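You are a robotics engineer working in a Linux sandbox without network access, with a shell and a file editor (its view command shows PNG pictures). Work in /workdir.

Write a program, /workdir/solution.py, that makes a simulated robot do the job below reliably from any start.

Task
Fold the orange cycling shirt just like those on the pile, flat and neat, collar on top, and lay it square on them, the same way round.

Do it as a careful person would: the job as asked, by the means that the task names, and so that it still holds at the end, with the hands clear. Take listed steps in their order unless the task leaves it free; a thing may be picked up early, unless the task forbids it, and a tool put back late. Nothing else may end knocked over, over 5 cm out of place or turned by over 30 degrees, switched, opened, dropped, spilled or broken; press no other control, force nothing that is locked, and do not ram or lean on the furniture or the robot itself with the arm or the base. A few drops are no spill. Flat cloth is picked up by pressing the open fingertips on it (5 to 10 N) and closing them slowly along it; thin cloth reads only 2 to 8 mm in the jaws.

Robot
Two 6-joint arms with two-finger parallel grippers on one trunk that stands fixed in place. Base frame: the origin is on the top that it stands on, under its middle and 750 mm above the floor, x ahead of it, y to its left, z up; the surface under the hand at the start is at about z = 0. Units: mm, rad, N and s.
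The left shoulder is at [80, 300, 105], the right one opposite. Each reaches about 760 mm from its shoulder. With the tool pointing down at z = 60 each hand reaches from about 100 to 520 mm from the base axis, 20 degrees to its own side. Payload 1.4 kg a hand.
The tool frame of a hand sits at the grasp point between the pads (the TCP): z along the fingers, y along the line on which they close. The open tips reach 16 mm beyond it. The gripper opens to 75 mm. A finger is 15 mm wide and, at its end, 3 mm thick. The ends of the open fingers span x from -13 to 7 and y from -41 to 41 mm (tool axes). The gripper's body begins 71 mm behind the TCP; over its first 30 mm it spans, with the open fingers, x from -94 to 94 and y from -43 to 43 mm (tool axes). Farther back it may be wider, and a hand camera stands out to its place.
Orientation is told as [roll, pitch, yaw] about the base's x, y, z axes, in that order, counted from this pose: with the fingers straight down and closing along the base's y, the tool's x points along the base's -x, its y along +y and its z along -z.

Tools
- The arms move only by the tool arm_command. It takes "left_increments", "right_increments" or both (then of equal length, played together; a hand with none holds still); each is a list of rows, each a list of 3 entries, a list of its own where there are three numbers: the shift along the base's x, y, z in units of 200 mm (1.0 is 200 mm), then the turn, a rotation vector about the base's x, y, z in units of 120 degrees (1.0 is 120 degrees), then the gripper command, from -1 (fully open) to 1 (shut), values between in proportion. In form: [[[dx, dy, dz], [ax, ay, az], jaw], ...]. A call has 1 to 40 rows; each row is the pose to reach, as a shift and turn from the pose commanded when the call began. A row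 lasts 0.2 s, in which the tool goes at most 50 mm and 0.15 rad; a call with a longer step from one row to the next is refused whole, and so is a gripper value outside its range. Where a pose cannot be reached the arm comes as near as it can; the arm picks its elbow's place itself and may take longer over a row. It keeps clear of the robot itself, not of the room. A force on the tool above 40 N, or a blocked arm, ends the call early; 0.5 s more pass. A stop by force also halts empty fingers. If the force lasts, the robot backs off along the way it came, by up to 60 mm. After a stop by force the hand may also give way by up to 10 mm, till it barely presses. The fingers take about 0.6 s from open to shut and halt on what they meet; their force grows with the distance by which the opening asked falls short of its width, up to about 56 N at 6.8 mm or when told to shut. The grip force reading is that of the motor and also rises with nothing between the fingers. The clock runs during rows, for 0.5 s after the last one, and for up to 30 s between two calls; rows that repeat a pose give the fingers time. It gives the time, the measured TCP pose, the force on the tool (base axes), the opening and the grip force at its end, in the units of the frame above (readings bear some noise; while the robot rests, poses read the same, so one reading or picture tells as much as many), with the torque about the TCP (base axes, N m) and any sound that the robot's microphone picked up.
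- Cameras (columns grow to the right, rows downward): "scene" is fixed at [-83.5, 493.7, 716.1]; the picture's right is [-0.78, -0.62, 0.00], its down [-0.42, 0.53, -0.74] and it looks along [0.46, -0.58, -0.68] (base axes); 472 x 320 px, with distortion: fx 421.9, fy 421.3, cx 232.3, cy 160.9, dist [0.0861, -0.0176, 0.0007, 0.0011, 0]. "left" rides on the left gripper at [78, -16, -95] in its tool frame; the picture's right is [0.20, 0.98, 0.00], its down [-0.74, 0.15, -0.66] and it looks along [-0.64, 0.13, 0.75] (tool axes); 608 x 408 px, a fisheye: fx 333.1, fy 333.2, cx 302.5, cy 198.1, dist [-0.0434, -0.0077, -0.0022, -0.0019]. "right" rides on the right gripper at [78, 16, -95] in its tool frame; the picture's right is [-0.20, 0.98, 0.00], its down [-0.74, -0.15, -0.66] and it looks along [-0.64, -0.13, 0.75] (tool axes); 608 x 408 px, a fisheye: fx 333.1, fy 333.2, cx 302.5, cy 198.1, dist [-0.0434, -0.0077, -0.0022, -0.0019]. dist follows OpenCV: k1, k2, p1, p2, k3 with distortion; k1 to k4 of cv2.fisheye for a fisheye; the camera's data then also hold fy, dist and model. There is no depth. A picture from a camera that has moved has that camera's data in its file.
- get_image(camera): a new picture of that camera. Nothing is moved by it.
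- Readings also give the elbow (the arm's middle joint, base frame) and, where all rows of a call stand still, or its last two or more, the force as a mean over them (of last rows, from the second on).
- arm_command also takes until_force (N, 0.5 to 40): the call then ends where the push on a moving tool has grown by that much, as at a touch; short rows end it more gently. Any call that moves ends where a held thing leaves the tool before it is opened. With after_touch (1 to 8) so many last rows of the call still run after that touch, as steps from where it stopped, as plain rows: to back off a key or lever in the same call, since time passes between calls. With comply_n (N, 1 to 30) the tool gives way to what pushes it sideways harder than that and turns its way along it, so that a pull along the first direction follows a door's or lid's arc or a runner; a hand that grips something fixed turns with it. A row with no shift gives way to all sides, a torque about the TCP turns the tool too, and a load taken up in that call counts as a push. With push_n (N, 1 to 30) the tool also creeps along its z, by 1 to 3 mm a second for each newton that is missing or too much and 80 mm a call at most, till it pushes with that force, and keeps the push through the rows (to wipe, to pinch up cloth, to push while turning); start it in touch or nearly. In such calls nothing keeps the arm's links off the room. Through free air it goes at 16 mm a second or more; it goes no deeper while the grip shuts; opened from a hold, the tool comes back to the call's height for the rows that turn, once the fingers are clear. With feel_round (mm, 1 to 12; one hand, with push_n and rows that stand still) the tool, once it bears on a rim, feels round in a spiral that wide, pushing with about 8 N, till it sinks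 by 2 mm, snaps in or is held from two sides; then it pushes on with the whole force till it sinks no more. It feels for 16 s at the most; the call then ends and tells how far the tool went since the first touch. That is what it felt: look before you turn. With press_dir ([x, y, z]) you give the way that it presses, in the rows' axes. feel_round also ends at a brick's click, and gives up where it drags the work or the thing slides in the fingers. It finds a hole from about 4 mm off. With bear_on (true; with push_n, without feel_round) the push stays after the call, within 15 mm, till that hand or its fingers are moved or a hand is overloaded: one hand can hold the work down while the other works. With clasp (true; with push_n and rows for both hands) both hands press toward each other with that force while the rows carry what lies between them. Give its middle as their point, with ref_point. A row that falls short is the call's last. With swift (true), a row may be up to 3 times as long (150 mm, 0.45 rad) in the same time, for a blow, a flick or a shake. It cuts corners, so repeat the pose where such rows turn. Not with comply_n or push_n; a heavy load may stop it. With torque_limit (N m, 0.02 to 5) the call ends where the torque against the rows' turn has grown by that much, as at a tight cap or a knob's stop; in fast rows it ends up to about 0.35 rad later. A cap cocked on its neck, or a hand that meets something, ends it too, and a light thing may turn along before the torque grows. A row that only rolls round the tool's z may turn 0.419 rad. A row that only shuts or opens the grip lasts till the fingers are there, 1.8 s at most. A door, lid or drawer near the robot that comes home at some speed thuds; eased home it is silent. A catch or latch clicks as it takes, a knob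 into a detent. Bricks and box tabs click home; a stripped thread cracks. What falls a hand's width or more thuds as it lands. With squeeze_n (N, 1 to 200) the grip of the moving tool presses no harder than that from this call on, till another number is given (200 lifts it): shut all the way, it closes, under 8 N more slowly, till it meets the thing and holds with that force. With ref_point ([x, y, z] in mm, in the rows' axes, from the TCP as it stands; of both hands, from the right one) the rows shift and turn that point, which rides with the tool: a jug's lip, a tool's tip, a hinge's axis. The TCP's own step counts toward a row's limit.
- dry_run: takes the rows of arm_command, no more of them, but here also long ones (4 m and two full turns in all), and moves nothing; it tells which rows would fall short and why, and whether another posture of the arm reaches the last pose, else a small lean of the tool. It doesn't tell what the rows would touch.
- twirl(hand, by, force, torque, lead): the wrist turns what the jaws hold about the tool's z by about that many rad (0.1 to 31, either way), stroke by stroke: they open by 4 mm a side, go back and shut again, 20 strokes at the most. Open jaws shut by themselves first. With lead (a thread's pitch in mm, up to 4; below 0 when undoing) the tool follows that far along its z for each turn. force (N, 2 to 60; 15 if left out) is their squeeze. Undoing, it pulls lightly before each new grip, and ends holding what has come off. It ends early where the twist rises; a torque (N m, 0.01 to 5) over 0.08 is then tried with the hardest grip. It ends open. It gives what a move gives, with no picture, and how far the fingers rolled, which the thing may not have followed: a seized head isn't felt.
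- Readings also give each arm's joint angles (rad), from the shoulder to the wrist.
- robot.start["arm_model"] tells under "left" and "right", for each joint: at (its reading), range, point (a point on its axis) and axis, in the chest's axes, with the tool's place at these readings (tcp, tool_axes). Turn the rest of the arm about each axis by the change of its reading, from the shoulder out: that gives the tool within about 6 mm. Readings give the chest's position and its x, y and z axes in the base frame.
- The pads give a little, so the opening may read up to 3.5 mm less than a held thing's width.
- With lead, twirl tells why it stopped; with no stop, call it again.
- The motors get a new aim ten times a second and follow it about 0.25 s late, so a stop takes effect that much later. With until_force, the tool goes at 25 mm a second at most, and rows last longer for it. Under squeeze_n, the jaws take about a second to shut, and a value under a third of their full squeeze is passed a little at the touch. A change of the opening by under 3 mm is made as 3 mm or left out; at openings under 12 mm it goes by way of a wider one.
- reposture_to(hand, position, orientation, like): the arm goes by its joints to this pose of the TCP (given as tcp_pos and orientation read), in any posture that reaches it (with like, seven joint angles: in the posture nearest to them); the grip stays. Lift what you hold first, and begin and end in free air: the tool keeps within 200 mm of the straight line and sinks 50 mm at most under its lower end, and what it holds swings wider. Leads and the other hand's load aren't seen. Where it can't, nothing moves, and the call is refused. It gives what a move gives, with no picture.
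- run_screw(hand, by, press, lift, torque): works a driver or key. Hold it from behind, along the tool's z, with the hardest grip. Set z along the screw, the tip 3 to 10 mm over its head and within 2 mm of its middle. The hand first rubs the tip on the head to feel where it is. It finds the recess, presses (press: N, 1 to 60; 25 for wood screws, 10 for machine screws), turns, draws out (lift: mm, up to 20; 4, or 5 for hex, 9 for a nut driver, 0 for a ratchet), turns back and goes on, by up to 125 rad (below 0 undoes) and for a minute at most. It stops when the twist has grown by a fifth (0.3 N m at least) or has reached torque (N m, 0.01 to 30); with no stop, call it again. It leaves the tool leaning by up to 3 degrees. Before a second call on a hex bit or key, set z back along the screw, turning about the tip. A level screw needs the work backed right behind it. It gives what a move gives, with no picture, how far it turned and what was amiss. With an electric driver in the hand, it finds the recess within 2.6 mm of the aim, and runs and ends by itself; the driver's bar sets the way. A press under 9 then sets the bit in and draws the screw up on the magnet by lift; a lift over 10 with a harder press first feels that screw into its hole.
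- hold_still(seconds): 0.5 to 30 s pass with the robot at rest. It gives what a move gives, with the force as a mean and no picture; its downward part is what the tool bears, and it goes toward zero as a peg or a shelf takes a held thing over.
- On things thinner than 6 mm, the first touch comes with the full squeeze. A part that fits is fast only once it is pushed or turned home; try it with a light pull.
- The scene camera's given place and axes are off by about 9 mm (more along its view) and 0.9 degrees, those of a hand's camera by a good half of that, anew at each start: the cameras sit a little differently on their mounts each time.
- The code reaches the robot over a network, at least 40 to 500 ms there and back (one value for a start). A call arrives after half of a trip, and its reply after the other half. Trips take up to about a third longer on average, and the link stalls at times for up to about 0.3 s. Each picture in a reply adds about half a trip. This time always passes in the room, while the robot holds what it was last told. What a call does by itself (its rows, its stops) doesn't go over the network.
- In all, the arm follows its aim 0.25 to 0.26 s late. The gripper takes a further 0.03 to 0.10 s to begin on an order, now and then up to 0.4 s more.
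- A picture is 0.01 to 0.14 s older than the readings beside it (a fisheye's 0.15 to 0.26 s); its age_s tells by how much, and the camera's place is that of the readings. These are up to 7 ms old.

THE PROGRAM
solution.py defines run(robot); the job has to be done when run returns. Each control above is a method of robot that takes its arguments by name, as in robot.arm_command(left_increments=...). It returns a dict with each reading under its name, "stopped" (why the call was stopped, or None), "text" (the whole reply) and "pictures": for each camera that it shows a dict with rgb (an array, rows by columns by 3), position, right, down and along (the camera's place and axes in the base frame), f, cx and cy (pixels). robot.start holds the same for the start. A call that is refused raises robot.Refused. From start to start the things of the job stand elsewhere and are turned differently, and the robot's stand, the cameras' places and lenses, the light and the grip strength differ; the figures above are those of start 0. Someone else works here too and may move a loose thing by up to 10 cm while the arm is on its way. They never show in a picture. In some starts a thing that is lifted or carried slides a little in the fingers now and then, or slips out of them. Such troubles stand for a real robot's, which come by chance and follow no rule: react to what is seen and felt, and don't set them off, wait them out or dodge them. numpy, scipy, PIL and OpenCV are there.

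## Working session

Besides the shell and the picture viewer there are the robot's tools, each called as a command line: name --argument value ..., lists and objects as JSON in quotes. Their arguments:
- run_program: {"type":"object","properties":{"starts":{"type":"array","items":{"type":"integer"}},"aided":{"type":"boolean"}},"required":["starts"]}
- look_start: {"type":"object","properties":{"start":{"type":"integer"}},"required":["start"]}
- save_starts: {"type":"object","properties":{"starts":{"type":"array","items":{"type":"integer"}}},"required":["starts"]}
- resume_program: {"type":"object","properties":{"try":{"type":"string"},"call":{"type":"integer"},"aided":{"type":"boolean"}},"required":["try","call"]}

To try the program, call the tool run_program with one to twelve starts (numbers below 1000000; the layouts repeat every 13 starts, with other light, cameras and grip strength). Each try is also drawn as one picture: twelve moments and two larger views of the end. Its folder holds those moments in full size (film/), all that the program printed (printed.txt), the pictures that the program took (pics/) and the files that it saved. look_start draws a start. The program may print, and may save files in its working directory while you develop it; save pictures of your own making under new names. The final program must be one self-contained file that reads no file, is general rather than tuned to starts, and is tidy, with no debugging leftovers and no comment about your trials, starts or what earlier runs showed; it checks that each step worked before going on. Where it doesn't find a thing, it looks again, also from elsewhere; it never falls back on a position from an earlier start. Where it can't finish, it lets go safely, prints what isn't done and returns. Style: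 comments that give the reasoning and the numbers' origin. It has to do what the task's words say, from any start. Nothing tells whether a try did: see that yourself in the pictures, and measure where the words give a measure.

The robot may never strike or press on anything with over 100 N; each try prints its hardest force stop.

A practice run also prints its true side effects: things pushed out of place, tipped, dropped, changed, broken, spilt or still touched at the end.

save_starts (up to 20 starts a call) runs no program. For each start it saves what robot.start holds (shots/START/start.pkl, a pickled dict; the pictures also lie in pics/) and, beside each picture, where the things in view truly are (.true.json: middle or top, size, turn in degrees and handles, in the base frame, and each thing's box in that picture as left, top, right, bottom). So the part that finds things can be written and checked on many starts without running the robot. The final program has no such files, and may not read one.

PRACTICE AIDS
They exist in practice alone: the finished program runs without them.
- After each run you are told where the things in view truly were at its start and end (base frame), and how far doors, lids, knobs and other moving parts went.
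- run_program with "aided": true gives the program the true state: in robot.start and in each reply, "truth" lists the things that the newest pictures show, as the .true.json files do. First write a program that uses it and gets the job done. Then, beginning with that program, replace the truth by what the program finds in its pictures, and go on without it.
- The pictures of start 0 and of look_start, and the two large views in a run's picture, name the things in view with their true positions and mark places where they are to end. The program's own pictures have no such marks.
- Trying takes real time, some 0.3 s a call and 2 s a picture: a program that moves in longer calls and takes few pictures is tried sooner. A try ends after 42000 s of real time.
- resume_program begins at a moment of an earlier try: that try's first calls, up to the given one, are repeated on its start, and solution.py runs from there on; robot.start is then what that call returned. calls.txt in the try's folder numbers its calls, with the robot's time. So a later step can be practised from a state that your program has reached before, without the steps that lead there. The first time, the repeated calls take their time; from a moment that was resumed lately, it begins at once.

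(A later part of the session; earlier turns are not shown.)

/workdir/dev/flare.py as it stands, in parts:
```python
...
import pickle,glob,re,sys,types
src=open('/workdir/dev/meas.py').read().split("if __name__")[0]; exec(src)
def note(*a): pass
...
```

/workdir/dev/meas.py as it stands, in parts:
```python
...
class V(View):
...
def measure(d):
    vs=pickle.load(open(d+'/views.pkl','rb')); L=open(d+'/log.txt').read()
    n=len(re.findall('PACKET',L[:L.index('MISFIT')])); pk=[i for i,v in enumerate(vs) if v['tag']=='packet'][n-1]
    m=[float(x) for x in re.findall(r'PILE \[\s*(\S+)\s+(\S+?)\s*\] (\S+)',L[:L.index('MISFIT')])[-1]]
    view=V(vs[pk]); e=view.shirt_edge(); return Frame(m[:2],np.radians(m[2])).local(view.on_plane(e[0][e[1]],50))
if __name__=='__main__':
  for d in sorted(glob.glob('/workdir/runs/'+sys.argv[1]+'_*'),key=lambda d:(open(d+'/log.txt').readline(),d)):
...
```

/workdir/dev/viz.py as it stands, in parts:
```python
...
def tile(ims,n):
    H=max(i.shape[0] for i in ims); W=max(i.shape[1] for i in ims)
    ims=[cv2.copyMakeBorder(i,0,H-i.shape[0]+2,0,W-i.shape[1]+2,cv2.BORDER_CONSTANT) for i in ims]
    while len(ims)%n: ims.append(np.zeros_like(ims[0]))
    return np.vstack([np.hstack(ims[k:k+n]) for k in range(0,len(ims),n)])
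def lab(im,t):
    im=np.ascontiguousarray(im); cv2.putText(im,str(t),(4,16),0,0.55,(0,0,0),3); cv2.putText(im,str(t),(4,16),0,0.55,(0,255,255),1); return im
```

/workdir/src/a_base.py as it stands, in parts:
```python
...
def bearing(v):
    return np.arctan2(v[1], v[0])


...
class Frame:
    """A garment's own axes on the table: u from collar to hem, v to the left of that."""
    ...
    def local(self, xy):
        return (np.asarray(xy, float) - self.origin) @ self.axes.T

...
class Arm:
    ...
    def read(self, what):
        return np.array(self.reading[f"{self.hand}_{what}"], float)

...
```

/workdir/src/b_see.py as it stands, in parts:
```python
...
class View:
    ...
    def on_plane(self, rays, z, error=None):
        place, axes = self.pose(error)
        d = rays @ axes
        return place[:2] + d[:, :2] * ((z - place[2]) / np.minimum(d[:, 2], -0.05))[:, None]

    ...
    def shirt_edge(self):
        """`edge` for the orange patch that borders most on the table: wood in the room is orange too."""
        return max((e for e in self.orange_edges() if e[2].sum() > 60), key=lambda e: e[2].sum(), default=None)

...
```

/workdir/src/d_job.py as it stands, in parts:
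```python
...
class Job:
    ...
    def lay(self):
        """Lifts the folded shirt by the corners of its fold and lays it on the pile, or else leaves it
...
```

```bash
cd /workdir; cat > dev/strips.py <<'E'
exec(open('/workdir/dev/viz.py').read())
# usage: strips.py runs(comma) : the strip after both sleeves, by layout
ims=[]
for r in sys.argv[1].split(','):
    ds={int(d.split('start')[1])%13:d for d in glob.glob(f'/workdir/runs/{r}_start*')}
    for L in range(13):
        f=glob.glob(ds[L]+'/v03_top.jpg') if L in ds else []
        im=cv2.imread(f[0])[20:510,70:310] if f else np.zeros((490,240,3),np.uint8)
        ims.append(lab(cv2.resize(im,None,fx=.62,fy=.62,interpolation=cv2.INTER_AREA),f"L{L} {ds[L].split('start')[1] if L in ds else ''}"))
m=tile(ims,13); cv2.imwrite('/workdir/dev/m.png',m); print(m.shape)
E
ls runs | cut -d_ -f1 | uniq -c | tail -14; python3 dev/strips.py 021,022,023,030
```

```text
      2 014
     12 015
     12 016
     12 017
     12 019
     12 020
     12 021
     12 022
     12 023
      1 025
      1 026
      1 027
      1 029
     12 030
(1224, 1963, 3)
```

View /workdir/dev/m.png

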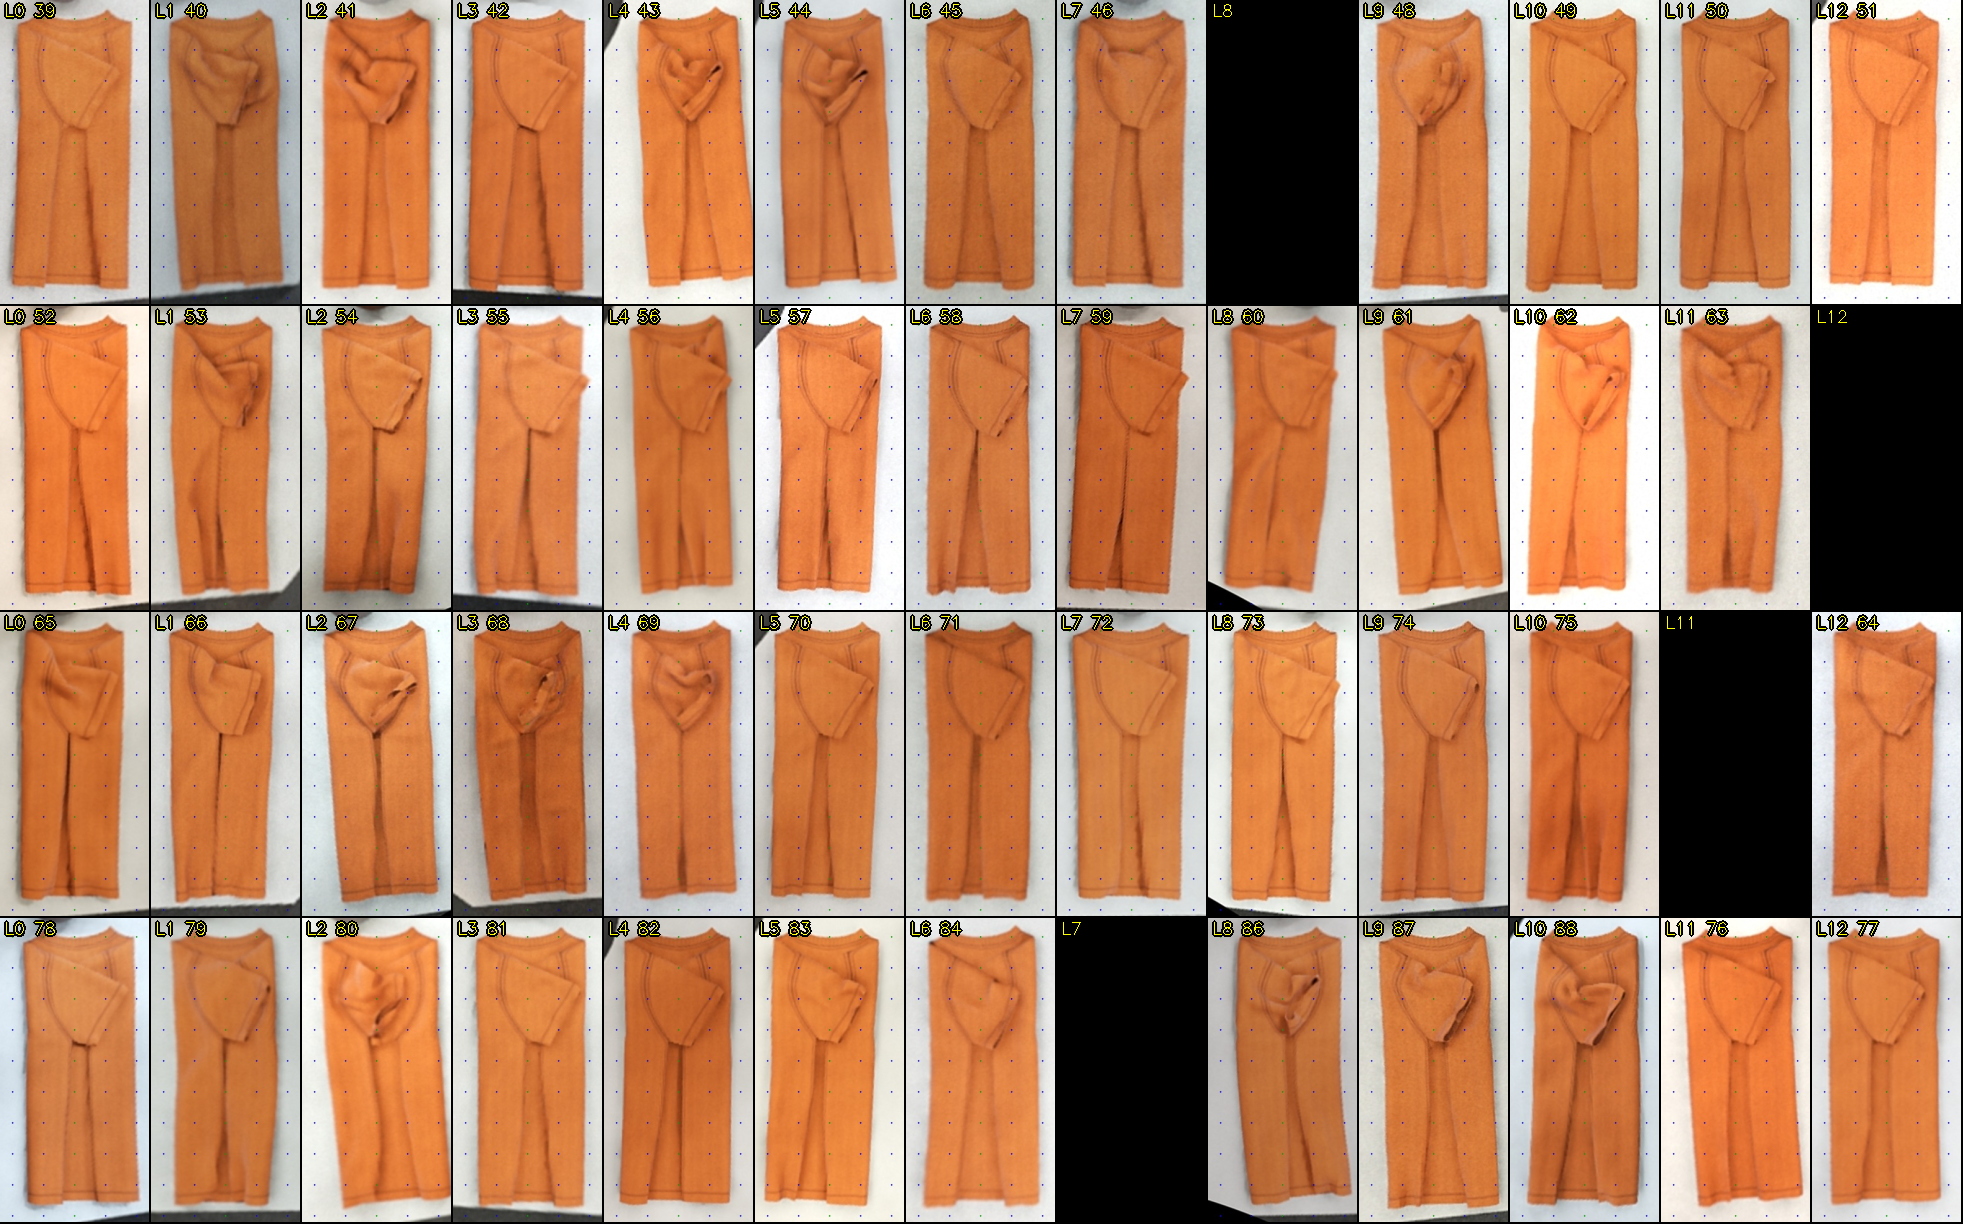

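```bash
cd /workdir; awk '/== lay/{n++} n==1{print} /MISFIT/{exit}' runs/030_start80/log.txt | cut -c1-190; cat dev/front.py | head -60
```

```text
== lay
  PLANDETAIL [ 299. -110.    2.] [ 302. -240.    2.] sep 130 gap 39 14 11 -17/ -1 cam-0.8  22/  7 cam-0.9 [0.9 0.6 1.6 0.7 1.4 2. ] [ 0.1 -0.2  2.4  0.7  1.2 -1.5]
  PLANDETAIL [ 302. -108.   56.] [ 305. -242.   56.] sep 134 gap 72 14 11 -26/ -7 cam-0.8  24/  7 cam-0.9 [0.8 0.5 1.6 0.8 1.2 2. ] [ 0.1 -0.2  2.2  1.   1.2 -1.5]
  PLANDETAIL [ 322. -108.  151.] [ 325. -242.  151.] sep 134 gap 108 14 11 -34/ -0 cam-0.7  30/ 13 cam-0.9 [0.8 0.3 1.5 0.9 1.2 2. ] [ 0.  -0.3  1.9  1.2  1.  -1.6]
  PLANDETAIL [ 355. -107.  259.] [ 358. -241.  258.] sep 134 gap 124 17 17 -41/ 13 cam-0.7  36/ 21 cam-0.8 [0.8 0.3 1.3 0.9 1.3 2. ] [-0.1 -0.2  1.5  1.4  0.9 -1.7]
  PLANDETAIL [316.  -7. 259.] [ 313. -141.  258.] sep 134 gap 124 17 17 -37/  4 cam-0.8  39/  6 cam-0.8 [0.6 0.  1.5 1.2 1.1 2. ] [ 0.3 -0.1  1.4  1.4  1.  -1.2]
  PLANDETAIL [276.  97. 259.] [266. -37. 259.] sep 134 gap 124 17 17 -36/  3 cam-0.8  38/ -4 cam-0.8 [ 0.3 -0.2  1.6  1.5  1.   1.8] [ 0.7  0.   1.3  1.4  1.1 -0.7]
  PLANDETAIL [240. 195. 258.] [220.  64. 259.] sep 133 gap 123 17 17 -38/ 30 cam-0.8  38/ -6 cam-0.8 [-0.4 -0.5  2.   1.5  0.7  0.8] [ 1.   0.2  1.1  1.2  1.2 -0.3]
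  PLANDETAIL [237. 197. 146.] [220.  64. 146.] sep 134 gap 124 17 17 -38/  6 cam-0.8  33/ -8 cam-0.8 [-0.2 -0.3  2.2  1.4  0.9  1.1] [ 1.   0.1  1.6  0.9  1.2 -0.3]
  PLANDETAIL [320. 187. 149.] [304.  54. 149.] sep 134 gap 124 17 17 -36/  7 cam-0.8  35/  1 cam-0.8 [-0.1 -0.   1.9  1.3  0.9  1.3] [ 0.9  0.2  1.5  0.9  1.3 -0.5]
  PLANDETAIL [360. 183. 143.] [343.  50. 143.] sep 134 gap 114 14 9 -33/  6 cam-0.8  34/  4 cam-0.8 [-0.1  0.1  1.8  1.2  1.   1.4] [ 0.8  0.3  1.4  0.9  1.3 -0.6]
  PLANDETAIL [402. 178. 126.] [386.  45. 126.] sep 134 gap 96 14 9 -30/  6 cam-0.9  31/  6 cam-0.9 [-0.   0.3  1.6  1.2  1.   1.4] [ 0.8  0.4  1.3  0.9  1.3 -0.6]
  PLANDETAIL [433. 175. 101.] [417.  42. 101.] sep 134 gap 77 14 9 -26/  5 cam-0.9  27/  7 cam-0.9 [0.  0.4 1.5 1.2 1.1 1.5] [ 0.7  0.6  1.2  1.   1.4 -0.7]
  PLANDETAIL [456. 172.  75.] [440.  39.  75.] sep 134 gap 57 14 9 -22/  4 cam-0.9  23/  7 cam-0.9 [0.1 0.5 1.5 1.1 1.2 1.5] [ 0.7  0.7  1.1  1.   1.4 -0.7]
  PLANDETAIL [469. 171.  54.] [453.  38.  54.] sep 134 gap 55 14 9 -22/  3 cam-0.9  22/  6 cam-0.9 [0.1 0.6 1.4 1.1 1.2 1.5] [ 0.7  0.8  1.   1.   1.4 -0.7]
PLAN lr 33.4
 t=169.2 r n=10 tip [ 305. -241.  113.] err [ 3. -0.  1.] lean 24 hd -180 F [ 0.6 -0.6  1.6] gap 44.4 q [ 0.1 -0.3  2.1  1.1  1.2 -1.4] sw  
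 t=171.2 l n=7 tip [ 291. -107.  116.] err [-8.  3.  3.] lean 22 hd 152 F [-1.7  2.4 -1.4] gap 43.8 q [0.9 0.4 1.5 1.  1.4 2. ] sw  
 t=172.2 l n=2 tip [ 296. -110.   65.] err [-3.  0.  8.] lean 19 hd 152 F [-0.2 -0.6  1.8] gap 43.8 q [0.9 0.5 1.5 0.9 1.4 2. ]   
 t=172.2 r n=2 tip [ 305. -239.   61.] err [3. 1. 4.] lean 23 hd -179 F [0.7 0.4 1.5] gap 44.4 q [ 0.1 -0.2  2.2  1.   1.2 -1.4]   
INPLACE left 87 [-1.99  1.96] 0.82
INPLACE right 57 [-1.95 -1.04] 1.14
 t=173.7 l n=1 tip [ 298. -108.   41.] err [-1.  0.  7.] lean 18 hd 152 F [-0.2  0.8  2.1] gap 43.8 q [0.9 0.5 1.5 0.9 1.4 2. ]   
 t=173.7 r n=1 tip [ 299. -242.   37.] err [2. 1. 3.] lean 23 hd -179 F [0.5 0.3 0.1] gap 44.4 q [ 0.1 -0.2  2.3  0.9  1.2 -1.4]   
 t=175.5 l n=5 tip [ 301. -112.   13.] err [ 2. -3. 12.] lean 17 hd 152 F [-0.4  0.   3.3] gap 43.8 q [0.9 0.6 1.6 0.8 1.4 2. ]   
 t=175.5 r n=5 tip [ 300. -244.    6.] err [ 3. -1.  4.] lean 23 hd -179 F [-1.   0.9  1.5] gap 44.4 q [ 0.1 -0.2  2.4  0.7  1.2 -1.5]   
 t=179.8 l n=18 tip [ 307. -111.   11.] err [ 21. -38.  44.] lean 17 hd 153 F [ 0.2 -1.9  8.6] gap 6.9 q [0.9 0.6 1.6 0.8 1.4 2. ]   
 t=179.8 r n=18 tip [ 298. -246.    3.] err [26.  5. 13.] lean 22 hd -179 F [2.7 0.5 7.5] gap 6.3 q [ 0.1 -0.2  2.4  0.7  1.2 -1.5]   
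 t=181.7 l n=6 tip [ 304. -113.   25.] err [ 4. -4. -2.] lean 17 hd 152 F [ 2.2 -3.1 -0.5] gap 6.9 q [0.9 0.6 1.5 0.8 1.4 2. ]   
 t=181.7 r n=6 tip [ 294. -242.   21.] err [-2.  1. -4.] lean 23 hd -179 F [ 0.1  0.4 -3.1] gap 6.3 q [ 0.1 -0.2  2.4  0.8  1.2 -1.5]   
GAP lay 6.9 6.3
 t=184.5 l n=11 tip [ 353. -110.  249.] err [-2. -3. -9.] lean 43 hd 162 F [-1.4  0.4 -4. ] gap 6.9 q [0.8 0.3 1.3 0.9 1.2 2. ]   
 t=184.5 r n=11 tip [ 351. -241.  254.] err [-5.  1. -4.] lean 43 hd -179 F [-1.7  2.3 -4.3] gap 6.0 q [-0.1 -0.2  1.5  1.4  0.9 -1.7]   
 t=188.9 l n=19 tip [240. 195. 256.] err [-0. -1. -1.] lean 52 hd 165 F [ 0.6 -0.2  2.5] gap 6.6 q [-0.4 -0.5  2.   1.5  0.7  0.8]   
 t=188.9 r n=19 tip [222.  65. 259.] err [1. 1. 0.] lean 39 hd 176 F [-1.  -1.8 -3.2] gap 6.0 q [ 1.   0.2  1.1  1.2  1.2 -0.3]   
BARE [ 0.   14.36]
 t=195.1 l n=25 tip [467. 170.  62.] err [-2. -0.  8.] lean 23 hd 173 F [-5.3  0.7  0.6] gap 6.6 q [0.1 0.6 1.4 1.1 1.2 1.5]   
 t=195.1 r n=25 tip [446.  42.  61.] err [-7.  4.  7.] lean 24 hd 174 F [-6.9 -4.2 -0.5] gap 6.0 q [ 0.7  0.8  1.   1.   1.4 -0.7]   
 t=197.0 l n=5 tip [498. 167.  64.] err [-3.  0. -5.] lean 23 hd 173 F [-2.   1.2 -2.3] gap 33.9 q [0.1 0.6 1.3 1.1 1.2 1.5]   
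 t=197.0 r n=5 tip [479.  35.  61.] err [-5.  1. -6.] lean 26 hd 173 F [-6.1 -3.6 -2.8] gap 33.9 q [ 0.7  0.8  0.9  1.   1.4 -0.8]   
 t=198.4 l n=2 tip [502. 184. 113.] err [-1.  1. -7.] lean 24 hd 174 F [-3.5 -1.1 -2.9] gap 33.9 q [0.  0.6 1.2 1.2 1.2 1.5]   
 t=198.4 r n=2 tip [481.  20. 112.] err [-1.  3. -8.] lean 28 hd 173 F [1.3 0.9 0.4] gap 33.9 q [ 0.6  0.7  0.9  1.1  1.4 -0.8]   
 t=200.2 r n=6 tip [ 351. -361.  221.] err [1. 1. 2.] lean 26 hd 78 F [ 1.5 -0.6  1.5] gap 33.9 q [-0.2 -0.1  1.5  1.3  1.6 -0. ] sw  
 t=201.6 l n=4 tip [444. 119. 361.] err [ 1. -0.  2.] lean 44 hd 170 F [-4.   0.  -5.3] gap 0.0 q [0.2 0.3 0.8 1.4 1.2 1.6] sw  
NOTCH 11.1 -3.4
PACKET left [381. 129.] 349.7 228.0 195.0
MISFIT [-4. -9. -9. -3.] [ -3.  -8. -11.  27.  19.   2.] [-4.41 12.58] -0.06
import pickle,re,sys,types,glob
def note(*a): pass
src=''.join(open(f'/workdir/src/{f}.py').read() for f in('a_base','b_see','c_pile','d_job')); exec(src)
for s in sys.argv[1].split(','):
    d=f'/workdir/runs/023_start{s}'; L=open(d+'/log.txt').read(); head=L[:L.index('== lay')]
    job=Job(types.SimpleNamespace(start=pickle.load(open(f'/workdir/shots/{s}/start.pkl','rb'))))
    p=[float(x) for x in re.findall(r'PILE \[\s*(\S+)\s+(\S+?)\s*\] (\S+) (\S+) (\S+) (\S+)',head)[-1]]
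    k=[float(x) for x in re.findall(r'PACKET \w+ \[\s*(\S+)\s+(\S+?)\s*\] (\S+) (\S+) (\S+)',head)[-1]]
    job.pile=Packet(Frame(p[:2],np.radians(p[2])),*p[3:]); job.packet=Packet(Frame(k[:2],np.radians(k[2])),*k[3:])
    for a in job.arms: a.pile=job.pile
    c=box(k[3],k[4]); job.outline=job.packet.frame.world(along_line(np.vstack([c,c[:1]]),2))
    goals=job.lay_goals(); ways,cost=plan(dict(zip(job.arms,goals))); A,B=job.arms; print(s,'L%d'%(int(s)%13),p[:3],'cost %.0f'%cost)
    T=[[a.tip(q) for q in ways[a]] for a in job.arms]; V=[unit(a[0]-b[0]) for a,b in zip(*T)]
    for a,t,sg in zip(job.arms,T,(-1,1)):
        print('   ',a.hand[0],'cam %+.0f'%(-sg*np.sign(t[0][1][:,0]@V[0])),'in',*['%3.0f'%np.degrees(np.arcsin(sg*x[1][:,2]@v)) for x,v in zip(t,V)],' fw',*['%3.0f'%np.degrees(np.arcsin(x[1][:2,2]@-normal(v))) for x,v in zip(t,V)],'q0 %.1f'%min(q[0] for q in ways[a]))
    print('    gap',*['%3.0f'%gaps(A.guarded(a),B.guarded(b)).min() for a,b in zip(ways[A],ways[B])],flush=True)
```

```bash
cd /workdir; cat > dev/swing.py <<'E'
import glob,re,sys,numpy as np
exec(open('/workdir/dev/meas.py').read().split("if __name__")[0])
for r in sys.argv[1].split(','):
  for d in sorted(glob.glob(f'/workdir/runs/{r}_start*'),key=lambda d:int(d.split('start')[1])%13):
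    L=open(d+'/log.txt').read(); s=int(d.split('start')[1])
    pre=L[:L.index('MISFIT')]; lay=pre[pre.rindex('== lay'):]
    m=[float(x) for x in re.findall(r'PILE \[\s*(\S+)\s+(\S+?)\s*\] (\S+)',pre)[-1]]; F=Frame(m[:2],np.radians(m[2]))
    def tips(txt): 
        t=re.findall(r't=\S+ ([lr]) n=\d+ tip \[([^\]]+)\]',txt)[-2:]
        return [np.array(x[1].split(),float) for x in t]
    a=tips(lay[:lay.index('BARE')]); rest=lay[lay.index('BARE'):].split('\n'); b=tips('\n'.join([x for x in rest if ' tip ' in x][:2]))
    l=measure(d); top=l[l[:,0]<-75]
    # collar tips
    lo=top[top[:,1]<top[:,1].mean()]; hi=top[top[:,1]>top[:,1].mean()]
    c=(lo[lo[:,0].argmin()]+hi[hi[:,0].argmin()])/2
    fold=l[l[:,0]>80]; fv=(fold[:,1].min()+fold[:,1].max())/2
    print(r,s,'L%d'%(s%13),'pile',m,'front dz %.0f v %.0f'%(a[0][2]-a[1][2],(F.local(a[0][:2])[1]+F.local(a[1][:2])[1])/2),'end dz %.0f v %.0f du %.0f'%(b[0][2]-b[1][2],(F.local(b[0][:2])[1]+F.local(b[1][:2])[1])/2,F.local(b[0][:2])[0]-F.local(b[1][:2])[0]),'collar v %.0f fold v %.0f'%(c[1],fv), re.findall(r'LAYSTRAIN \S+',pre)[-1])
E
python3 dev/swing.py 022,023,030
```

```text
022 52 L0 pile [333.0, 103.0, 21.4] front dz 2 v -2 end dz -6 v 2 du 6 collar v 6 fold v 2 LAYSTRAIN [27.19]
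022 53 L1 pile [350.0, 81.0, 3.0] front dz 1 v -2 end dz -2 v 2 du 2 collar v -1 fold v 2 LAYSTRAIN [0.]
022 54 L2 pile [342.0, 182.0, 341.1] front dz -2 v -0 end dz -11 v 1 du 3 collar v 6 fold v 2 LAYSTRAIN [9.25]
022 55 L3 pile [323.0, 73.0, 17.5] front dz 1 v -1 end dz -2 v 2 du 6 collar v -5 fold v -3 LAYSTRAIN [0.]
022 56 L4 pile [288.0, 123.0, 40.3] front dz 2 v -2 end dz -4 v 1 du 1 collar v 10 fold v 1 LAYSTRAIN [41.75]
022 57 L5 pile [278.0, 108.0, 48.5] front dz 0 v -2 end dz -9 v -2 du -0 collar v -11 fold v -0 LAYSTRAIN [35.]
022 58 L6 pile [279.0, 106.0, 47.0] front dz 0 v -3 end dz -6 v -2 du -2 collar v 22 fold v 8 LAYSTRAIN [31.11]
022 59 L7 pile [328.0, 77.0, 9.4] front dz 2 v -3 end dz -2 v 2 du 0 collar v 20 fold v 8 LAYSTRAIN [0.]
022 60 L8 pile [326.0, 109.0, 3.1] front dz 2 v -4 end dz -6 v 2 du 2 collar v 9 fold v 2 LAYSTRAIN [0.]Traceback (most recent call last):
  File "/workdir/dev/swing.py", line 6, in <module>
    pre=L[:L.index('MISFIT')]; lay=pre[pre.rindex('== lay'):]
           ~~~~~~~^^^^^^^^^^
ValueError: substring not found
```

```bash
cd /workdir; sed -i "s/^    pre=L\[:L.index('MISFIT')\]/    if 'MISFIT' not in L: continue\n    pre=L[:L.index('MISFIT')]/" dev/swing.py; python3 dev/swing.py 022,023,030; for s in 76 77 78 79 80 81 82 83 84 86 87 88; do echo $s $(grep '^CAL' runs/030_start$s/log.txt | cut -d'[' -f4-); done
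```

```text
022 52 L0 pile [333.0, 103.0, 21.4] front dz 2 v -2 end dz -6 v 2 du 6 collar v 6 fold v 2 LAYSTRAIN [27.19]
022 53 L1 pile [350.0, 81.0, 3.0] front dz 1 v -2 end dz -2 v 2 du 2 collar v -1 fold v 2 LAYSTRAIN [0.]
022 54 L2 pile [342.0, 182.0, 341.1] front dz -2 v -0 end dz -11 v 1 du 3 collar v 6 fold v 2 LAYSTRAIN [9.25]
022 55 L3 pile [323.0, 73.0, 17.5] front dz 1 v -1 end dz -2 v 2 du 6 collar v -5 fold v -3 LAYSTRAIN [0.]
022 56 L4 pile [288.0, 123.0, 40.3] front dz 2 v -2 end dz -4 v 1 du 1 collar v 10 fold v 1 LAYSTRAIN [41.75]
022 57 L5 pile [278.0, 108.0, 48.5] front dz 0 v -2 end dz -9 v -2 du -0 collar v -11 fold v -0 LAYSTRAIN [35.]
022 58 L6 pile [279.0, 106.0, 47.0] front dz 0 v -3 end dz -6 v -2 du -2 collar v 22 fold v 8 LAYSTRAIN [31.11]
022 59 L7 pile [328.0, 77.0, 9.4] front dz 2 v -3 end dz -2 v 2 du 0 collar v 20 fold v 8 LAYSTRAIN [0.]
022 60 L8 pile [326.0, 109.0, 3.1] front dz 2 v -4 end dz -6 v 2 du 2 collar v 9 fold v 2 LAYSTRAIN [0.]
022 62 L10 pile [277.0, 136.0, 47.3] front dz 1 v -2 end dz 0 v -3 du 5 collar v -3 fold v -1 LAYSTRAIN [55.3]
022 63 L11 pile [235.0, 105.0, 41.7] front dz 2 v -1 end dz 2 v -4 du 11 collar v 19 fold v 0 LAYSTRAIN [14.4]
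023 65 L0 pile [340.0, 76.0, 18.0] front dz 4 v -7 end dz -3 v -1 du 5 collar v 1 fold v 3 LAYSTRAIN [3.49]
023 66 L1 pile [372.0, 69.0, 16.2] front dz 0 v -6 end dz -3 v 0 du -3 collar v -1 fold v 2 LAYSTRAIN [21.14]
023 67 L2 pile [387.0, 117.0, 354.1] front dz -1 v -8 end dz -1 v -3 du -0 collar v 14 fold v 6 LAYSTRAIN [21.19]
023 68 L3 pile [319.0, 95.0, 19.6] front dz 2 v -6 end dz -4 v -1 du 3 collar v -10 fold v -5 LAYSTRAIN [3.52]
023 69 L4 pile [288.0, 123.0, 40.1] front dz 0 v -6 end dz -7 v -4 du 2 collar v 10 fold v -2 LAYSTRAIN [36.15]
023 70 L5 pile [278.0, 106.0, 48.2] front dz 2 v -5 end dz -1 v -8 du 4 collar v -7 fold v -3 LAYSTRAIN [33.93]
023 71 L6 pile [279.0, 106.0, 47.3] front dz 3 v -8 end dz -5 v -5 du 4 collar v -1 fold v -5 LAYSTRAIN [33.63]
023 72 L7 pile [333.0, 87.0, 19.8] front dz 1 v -6 end dz -3 v 1 du -2 collar v 3 fold v 1 LAYSTRAIN [9.42]
023 73 L8 pile [321.0, 77.0, 2.9] front dz 1 v -6 end dz -3 v -2 du 2 collar v 2 fold v -2 LAYSTRAIN [1.51]
023 74 L9 pile [310.0, 49.0, 3.5] front dz 0 v -6 end dz -6 v -1 du -3 collar v -1 fold v -1 LAYSTRAIN [0.]
023 75 L10 pile [276.0, 135.0, 47.5] front dz 1 v -6 end dz -1 v -4 du 5 collar v 6 fold v -1 LAYSTRAIN [51.65]
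023 64 L12 pile [276.0, 122.0, 46.8] front dz 0 v -7 end dz -8 v -4 du 3 collar v 11 fold v -6 LAYSTRAIN [38.92]
030 78 L0 pile [343.0, 79.0, 18.9] front dz 3 v -7 end dz -6 v -1 du -2 collar v -10 fold v 6 LAYSTRAIN [8.55]
030 79 L1 pile [315.0, 77.0, 356.6] front dz 0 v -9 end dz -7 v 0 du 2 collar v -16 fold v -2 LAYSTRAIN [15.41]
030 80 L2 pile [384.0, 116.0, 353.1] front dz -3 v -4 end dz 1 v -1 du 5 collar v 28 fold v 5 LAYSTRAIN [17.29]
030 81 L3 pile [334.0, 66.0, 15.1] front dz 2 v -6 end dz -4 v 0 du -1 collar v -3 fold v -2 LAYSTRAIN [0.]
030 82 L4 pile [287.0, 124.0, 40.4] front dz 1 v -7 end dz -9 v -3 du 4 collar v -14 fold v -5 LAYSTRAIN [37.71]
030 83 L5 pile [278.0, 107.0, 49.0] front dz 4 v -6 end dz -5 v -4 du 1 collar v -4 fold v 4 LAYSTRAIN [41.69]
030 84 L6 pile [278.0, 103.0, 47.5] front dz 5 v -7 end dz 0 v -4 du 0 collar v 3 fold v 1 LAYSTRAIN [41.79]
030 86 L8 pile [319.0, 75.0, 2.8] front dz 3 v -7 end dz -7 v -1 du -1 collar v 3 fold v 3 LAYSTRAIN [2.03]
030 87 L9 pile [309.0, 54.0, 4.6] front dz 3 v -6 end dz -6 v -0 du -1 collar v 2 fold v 1 LAYSTRAIN [0.]
030 88 L10 pile [280.0, 139.0, 47.6] front dz 5 v -4 end dz 0 v -7 du 2 collar v 15 fold v -2 LAYSTRAIN [54.27]
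030 76 L11 pile [236.0, 104.0, 41.7] front dz -1 v -5 end dz -9 v -2 du 5 collar v -11 fold v -2 LAYSTRAIN [59.02]
030 77 L12 pile [282.0, 124.0, 46.4] front dz -1 v -5 end dz -11 v -1 du 5 collar v -7 fold v -4 LAYSTRAIN [45.07]
76 array([-1.4, 0.5, 1.4, 2.1, -0.3, -0.8]), array([ 1.3, -0.7, 0.2, -0.2, -1.1, -3.4])]
77 array([-1.3, -0.1, 1.8, 0.9, -2.7, 0.9]), array([-0.2, -0.6, -0.1, 0.6, -0.9, 2.6])]
78 array([-0.1, -0.4, 0.2, -1.1, 0.1, 0.2]), array([ 0.1, -0.4, 0.2, -1.4, -0.8, 0.4])]
79 array([ 1.9, -0.2, 0.8, -1.1, 1.2, -1.8]), array([-0.9, 0.2, 0.6, 3.7, -0.1, -2.6])]
80 array([ 0. , -0.2, -0.3, 0.9, -1. , 0. ]), array([ 0.4, 0.1, 1.1, -0.5, 1.4, -0.9])]
81 array([ 0.3, -0.1, -0. , 0.2, 1.1, -5.1]), array([ 0.8, 0.5, 0. , -0.6, 0.2, 2.9])]
82 array([ 0.4, 0.1, -0.1, -0.9, -1.2, -0.9]), array([-0.8, -0.6, 0.2, 2. , -0.7, 1.2])]
83 array([ 1. , 0.5, -1.1, -1.8, -1.4, -0.9]), array([-0.6, -0. , 0.3, -0.1, 1.4, -0.8])]
84 array([ 0.8, 0.4, -0.7, -1.6, -1.3, 1.8]), array([-0.2, 0.1, 0.3, -0.5, 1.4, -4.2])]
86 array([-0.6, -1.1, 0.7, 0.7, -0.9, 1.9]), array([ 1. , -0.6, -0.9, 0.3, 1.9, 1.3])]
87 array([-1.1, -0.3, 1.2, 2.5, -0.1, -1.3]), array([ 1.8, 0.2, -0.4, -1.9, 0.1, -3.6])]
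88 array([ 2.7, -0.9, -1.9, -1.1, 1.5, 0. ]), array([-1.8, 0.2, 1.1, 1.9, 0.3, 0.2])]
```

```bash
cd /workdir; cat src/b_see.py | sed -n 1,242p | grep -n "def \|class " ; sed -n '/^def end_at/,/^def \(zzz\)/p' src/b_see.py src/c_pile.py | head -150
```

```text
5:def project(lens, rays):
15:def unproject(lens, pixels):
21:def pick(image, pixels):
28:def free_field(hand, margin):
39:def colours(rgb):
50:def is_orange(rgb):
56:def blobs(mask):
64:class View:
67:    def __init__(self, picture, arm):
77:    def pose(self, error=None):
83:    def on_plane(self, rays, z, error=None):
88:    def pixels(self, xy):
93:    def shows(self, xy):
96:    def edge(self, outline):
116:    def orange_edges(self):
119:    def shirt_edge(self):
123:    def flat_outline(self):
128:    def edges_near(self, xy, radius, z):
135:class Shirt:
145:    def __init__(self, stretch=(1, 1)):
151:def find_flat_shirt(points):
163:def calibrate(views, frame):
176:    def misfit(view, rays, y):
206:def follow(frame, marks, outline, view):
210:    def misfit(x):
223:class Table:
228:    def __init__(self, views, pile):
240:    def margin(self, points):
def end_at(local, v, way):
    """How far along u an outline reaches at this v, forward (way 1) or backward (-1)."""
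    half = local[way * (local[:, 0] - local[:, 0].mean()) >= 0]
    off = np.abs(half[:, 1] - v)
    return way * (way * half[off <= max(7, off.min()), 0]).max()


def fit_packet(points, height=0.0):
    """The packet whose outline these points are, and the depth of the collar's notch, which tells
    that end from the fold. The collar's two points stand 0.27 of the width off the middle."""
    centre, size, degrees = cv2.minAreaRect(points.astype(np.float32))
    frame = square_up(points, Frame(centre, np.radians(degrees + (90 if size[1] > size[0] else 0))))
    u, v = frame.local(points).T
    width = width_of(frame.local(points))

    def notch(way):
        middle, wings = np.abs(v) < 0.08 * width, np.abs(np.abs(v) - 0.27 * width) < 0.1 * width
        if not middle.any() or not wings.any():
            return 0.0
        return np.mean([(way * u[wings & (s * v > 0)]).max(initial=0) for s in (1, -1)]) - (way * u[middle]).max()

    depths = notch(-1), notch(1)
    frame = frame.moved([(u.min() + u.max()) / 2, 0], 0 if depths[0] > depths[1] else np.pi)
    return Packet(frame, np.ptp(u), width, height), max(depths) - min(depths)


def refit_packet(points, expected):
    """The orange packet by its outline. Where the hem hides the collar's notch, it is taken to lie
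    roughly as expected. Its ends leave out a stray corner and the bulge of the fold."""
    packet, notch = fit_packet(points)
    note("notch", float(notch), float(np.degrees(expected.frame.seen(packet.frame)[1])))
    frame = square_up(points, packet.frame if notch > 8 else expected.frame)
    near, far = np.percentile(frame.local(points)[:, 0], [1, 92])
    frame = frame.moved([(near + far) / 2, 0])
    return Packet(frame, far - near, width_of(frame.local(points)), expected.height)


def pile_edges(view):
    """For each coloured patch, other than orange, that stands on the table: rays to the top shirt's
    own edge, going by the patch's chief colour, and the share of that edge which is in sight."""
    hue, saturation, value = colours(view.rgb)
    coloured = (saturation > 0.3) & (value > 0.15) & ~is_orange(view.rgb)
    for outline in blobs(coloured)[:8]:
        if view.edge(outline)[2].mean() < 0.3:
            continue
        patch = cv2.fillPoly(np.zeros(hue.shape, np.uint8), [outline.astype(np.int32)], 1).astype(bool) & coloured
        chief = np.argmax(np.histogram(hue[patch], 24, (0, 360))[0]) * 15 + 7.5
        for top in blobs(patch & (np.abs(wrap(np.radians(hue - chief))) < 0.7))[:1]:
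            rays, own, _ = view.edge(top)
            yield rays[own], own.mean()


def see_pile(view, height):
    """The pile, if it is so high and this view shows the whole edge of a folded shirt with its collar."""
    for rays, whole in pile_edges(view):
        if whole > 0.97 and len(rays) > 50:
            points = view.on_plane(rays, height - Packet.THICKNESS / 2)
            size = cv2.minAreaRect(points.astype(np.float32))[1]
            if min(size) > 120 and max(size) < 330:
                pile, notch = fit_packet(points, height)
                if notch > 6:
                    return pile
    return None


def pile_height(views, piles, shirt):
    """The pile's true height, in whole shirts, from how long it looks at the height taken for it:
    a folded shirt's outline is half as long as the flat one's, less 5 mm for the turn."""
    heights, bulge = [], Packet.THICKNESS / 2
    for view, pile in zip(views, piles):
        eye = view.pose()[0][2] + bulge
        heights.append(eye - (eye - pile.height) * ((shirt.length - shirt.top) / 2 - 5) / pile.length)
    note("height", np.array(heights))
    return Packet.THICKNESS * max(2, round(np.mean(heights) / Packet.THICKNESS))
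```

```bash
cd /workdir; cat src/c_pile.py
```

```text
class Packet:
    """A folded shirt: its frame (from its middle, u from the collar to the fold), its size, and a
    height: for the pile that of its top, for the orange shirt that of what it lies on."""

    THICKNESS = 21.0    # of a folded shirt; the bulge of its edge lies half as high

    def __init__(self, frame, length, width, height=0.0):
        self.frame, self.length, self.width, self.height = frame, length, width, height

    def distance(self, points, frame=None):
        beyond = np.abs((frame or self.frame).local(points)) - [self.length / 2, self.width / 2]
        return np.linalg.norm(np.maximum(beyond, 0), axis=-1)


def side_lines(local):
    """Slope and offset of the left and right edges of a long patch, from the middle of its length."""
    u0, u1 = local[:, 0].min(), local[:, 0].max()
    middle = local[np.abs(local[:, 0] - (u0 + u1) / 2) < 0.33 * (u1 - u0)]
    centre = (middle[:, 1].min() + middle[:, 1].max()) / 2
    return [np.polyfit(*middle[side * (middle[:, 1] - centre) > 0].T, 1) for side in (1, -1)]


def width_of(local):
    left, right = side_lines(local)
    return left[1] - right[1]


def square_up(points, frame):
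    """The frame shifted sideways and turned to run midway between these points' two side edges."""
    for _ in range(2):
        left, right = side_lines(frame.local(points))
        frame = frame.moved([0, (left[1] + right[1]) / 2], np.arctan((left[0] + right[0]) / 2))
    return frame


def end_at(local, v, way):
    """How far along u an outline reaches at this v, forward (way 1) or backward (-1)."""
    half = local[way * (local[:, 0] - local[:, 0].mean()) >= 0]
    off = np.abs(half[:, 1] - v)
    return way * (way * half[off <= max(7, off.min()), 0]).max()


def fit_packet(points, height=0.0):
    """The packet whose outline these points are, and the depth of the collar's notch, which tells
    that end from the fold. The collar's two points stand 0.27 of the width off the middle."""
    centre, size, degrees = cv2.minAreaRect(points.astype(np.float32))
    frame = square_up(points, Frame(centre, np.radians(degrees + (90 if size[1] > size[0] else 0))))
    u, v = frame.local(points).T
    width = width_of(frame.local(points))

    def notch(way):
        middle, wings = np.abs(v) < 0.08 * width, np.abs(np.abs(v) - 0.27 * width) < 0.1 * width
        if not middle.any() or not wings.any():
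            return 0.0
        return np.mean([(way * u[wings & (s * v > 0)]).max(initial=0) for s in (1, -1)]) - (way * u[middle]).max()

    depths = notch(-1), notch(1)
    frame = frame.moved([(u.min() + u.max()) / 2, 0], 0 if depths[0] > depths[1] else np.pi)
    return Packet(frame, np.ptp(u), width, height), max(depths) - min(depths)


def refit_packet(points, expected):
    """The orange packet by its outline. Where the hem hides the collar's notch, it is taken to lie
    roughly as expected. Its ends leave out a stray corner and the bulge of the fold."""
    packet, notch = fit_packet(points)
    note("notch", float(notch), float(np.degrees(expected.frame.seen(packet.frame)[1])))
    frame = square_up(points, packet.frame if notch > 8 else expected.frame)
    near, far = np.percentile(frame.local(points)[:, 0], [1, 92])
    frame = frame.moved([(near + far) / 2, 0])
    return Packet(frame, far - near, width_of(frame.local(points)), expected.height)


def pile_edges(view):
    """For each coloured patch, other than orange, that stands on the table: rays to the top shirt's
    own edge, going by the patch's chief colour, and the share of that edge which is in sight."""
    hue, saturation, value = colours(view.rgb)
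    coloured = (saturation > 0.3) & (value > 0.15) & ~is_orange(view.rgb)
    for outline in blobs(coloured)[:8]:
        if view.edge(outline)[2].mean() < 0.3:
            continue
        patch = cv2.fillPoly(np.zeros(hue.shape, np.uint8), [outline.astype(np.int32)], 1).astype(bool) & coloured
        chief = np.argmax(np.histogram(hue[patch], 24, (0, 360))[0]) * 15 + 7.5
        for top in blobs(patch & (np.abs(wrap(np.radians(hue - chief))) < 0.7))[:1]:
            rays, own, _ = view.edge(top)
            yield rays[own], own.mean()


def see_pile(view, height):
    """The pile, if it is so high and this view shows the whole edge of a folded shirt with its collar."""
    for rays, whole in pile_edges(view):
        if whole > 0.97 and len(rays) > 50:
            points = view.on_plane(rays, height - Packet.THICKNESS / 2)
            size = cv2.minAreaRect(points.astype(np.float32))[1]
            if min(size) > 120 and max(size) < 330:
                pile, notch = fit_packet(points, height)
                if notch > 6:
                    return pile
    return None


def pile_height(views, piles, shirt):
    """The pile's true height, in whole shirts, from how long it looks at the height taken for it:
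    a folded shirt's outline is half as long as the flat one's, less 5 mm for the turn."""
    heights, bulge = [], Packet.THICKNESS / 2
    for view, pile in zip(views, piles):
        eye = view.pose()[0][2] + bulge
        heights.append(eye - (eye - pile.height) * ((shirt.length - shirt.top) / 2 - 5) / pile.length)
    note("height", np.array(heights))
    return Packet.THICKNESS * max(2, round(np.mean(heights) / Packet.THICKNESS))
```

```bash
cd /workdir; cat > dev/skew.py <<'E'
import glob,re,sys,numpy as np
exec(open('/workdir/dev/meas.py').read().split("if __name__")[0])
rows=[]
def collar(l):
    top=l[l[:,0]<l[:,0].min()+45]; m=(top[:,1].min()+top[:,1].max())/2
    lo=top[(top[:,1]<m-15)&(top[:,1]>m-75)]; hi=top[(top[:,1]>m+15)&(top[:,1]<m+75)]
    return lo[lo[:,0].argmin()],hi[hi[:,0].argmin()]
for r in sys.argv[1].split(','):
  for d in sorted(glob.glob(f'/workdir/runs/{r}_start*'),key=lambda d:int(d.split('start')[1])%13):
    L=open(d+'/log.txt').read(); s=int(d.split('start')[1])
    if 'MISFIT' not in L: continue
    pre=L[:L.index('MISFIT')]; head=pre[:pre.rindex('== lay')]; lay=pre[len(head):]
    vs=[v for v in pickle.load(open(d+'/views.pkl','rb')) if v['tag']=='packet']; v=vs[len(re.findall('PACKET',head))-1]
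    view=V(v); e=view.shirt_edge(); F=Frame(v['origin'],v['angle']); p=F.local(view.on_plane(e[0][e[1]],9))
    g=re.findall(r'PLANDETAIL \[([^\]]+)\] \[([^\]]+)\]',lay)[0]; G=F.local(np.array([x.split() for x in g],float)[:,:2])
    G=G[np.argsort(G[:,1])]; B=Frame(G.mean(0),bearing(G[1]-G[0])-np.pi/2)
    a,b=collar(p); c=B.local((a+b)/2); sh=B.local(p[p[:,0]<p[:,0].min()+70]); shm=(sh[:,1].min()+sh[:,1].max())/2
    def tips(txt): 
        t=re.findall(r't=\S+ ([lr]) n=\d+ tip \[([^\]]+)\]',txt)[-2:]
        return np.array([x[1].split() for x in t],float)
    shut=tips('\n'.join(lay[:lay.index('GAP lay')].split('\n')[:-3])); fr=tips(lay[:lay.index('BARE')])
    ip=np.array([x.split() for x in re.findall(r'INPLACE \w+ \d+ \[([^\]]+)\]',lay)],float)
    res=B.local(F.local(shut[:,:2]-(ip if len(ip)==2 else 0)))   # where the shut tips were, less the seen shift
    l=measure(d); fa,fb=collar(l); fc=(fa+fb)/2; fold=l[l[:,0]>80]; fv=(fold[:,1].min()+fold[:,1].max())/2
    top=l[l[:,0]<-60]; fsm=(top[:,1].min()+top[:,1].max())/2
    gaps_=[float(x) for x in re.findall(r'GAP lay (\S+) (\S+)',lay)[0]]
    row=[np.degrees(B.angle),-c[1],-shm,res[0,0]-res[1,0],shut[0,2]-shut[1,2],fr[0,2]-fr[1,2],gaps_[0]-gaps_[1],fc[1],fsm,fv,np.degrees(bearing(fb-fa))-90]
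    rows.append(row); print(r,s,'L%2d'%(s%13),'skew %5.1f collar %4.0f shoulders %4.0f | du %4.0f ztouch %4.0f zfront %3.0f dgap %4.1f | final collar %4.0f sh %4.0f fold %4.0f ang %4.1f'%tuple(row), 'w %.0f'%np.linalg.norm(a-b))
R=np.array(rows); np.save('/tmp/skew.npy',R); np.set_printoptions(precision=2,suppress=True,linewidth=150); print(np.corrcoef(R.T)[7:]); print(R.mean(0),R.std(0))
E
python3 dev/skew.py 021,022,023,030
```

```text
Traceback (most recent call last):
  File "/workdir/dev/skew.py", line 21, in <module>
    shut=tips('\n'.join(lay[:lay.index('GAP lay')].split('\n')[:-3])); fr=tips(lay[:lay.index('BARE')])
                                                                                    ~~~~~~~~~^^^^^^^^
ValueError: substring not found
```

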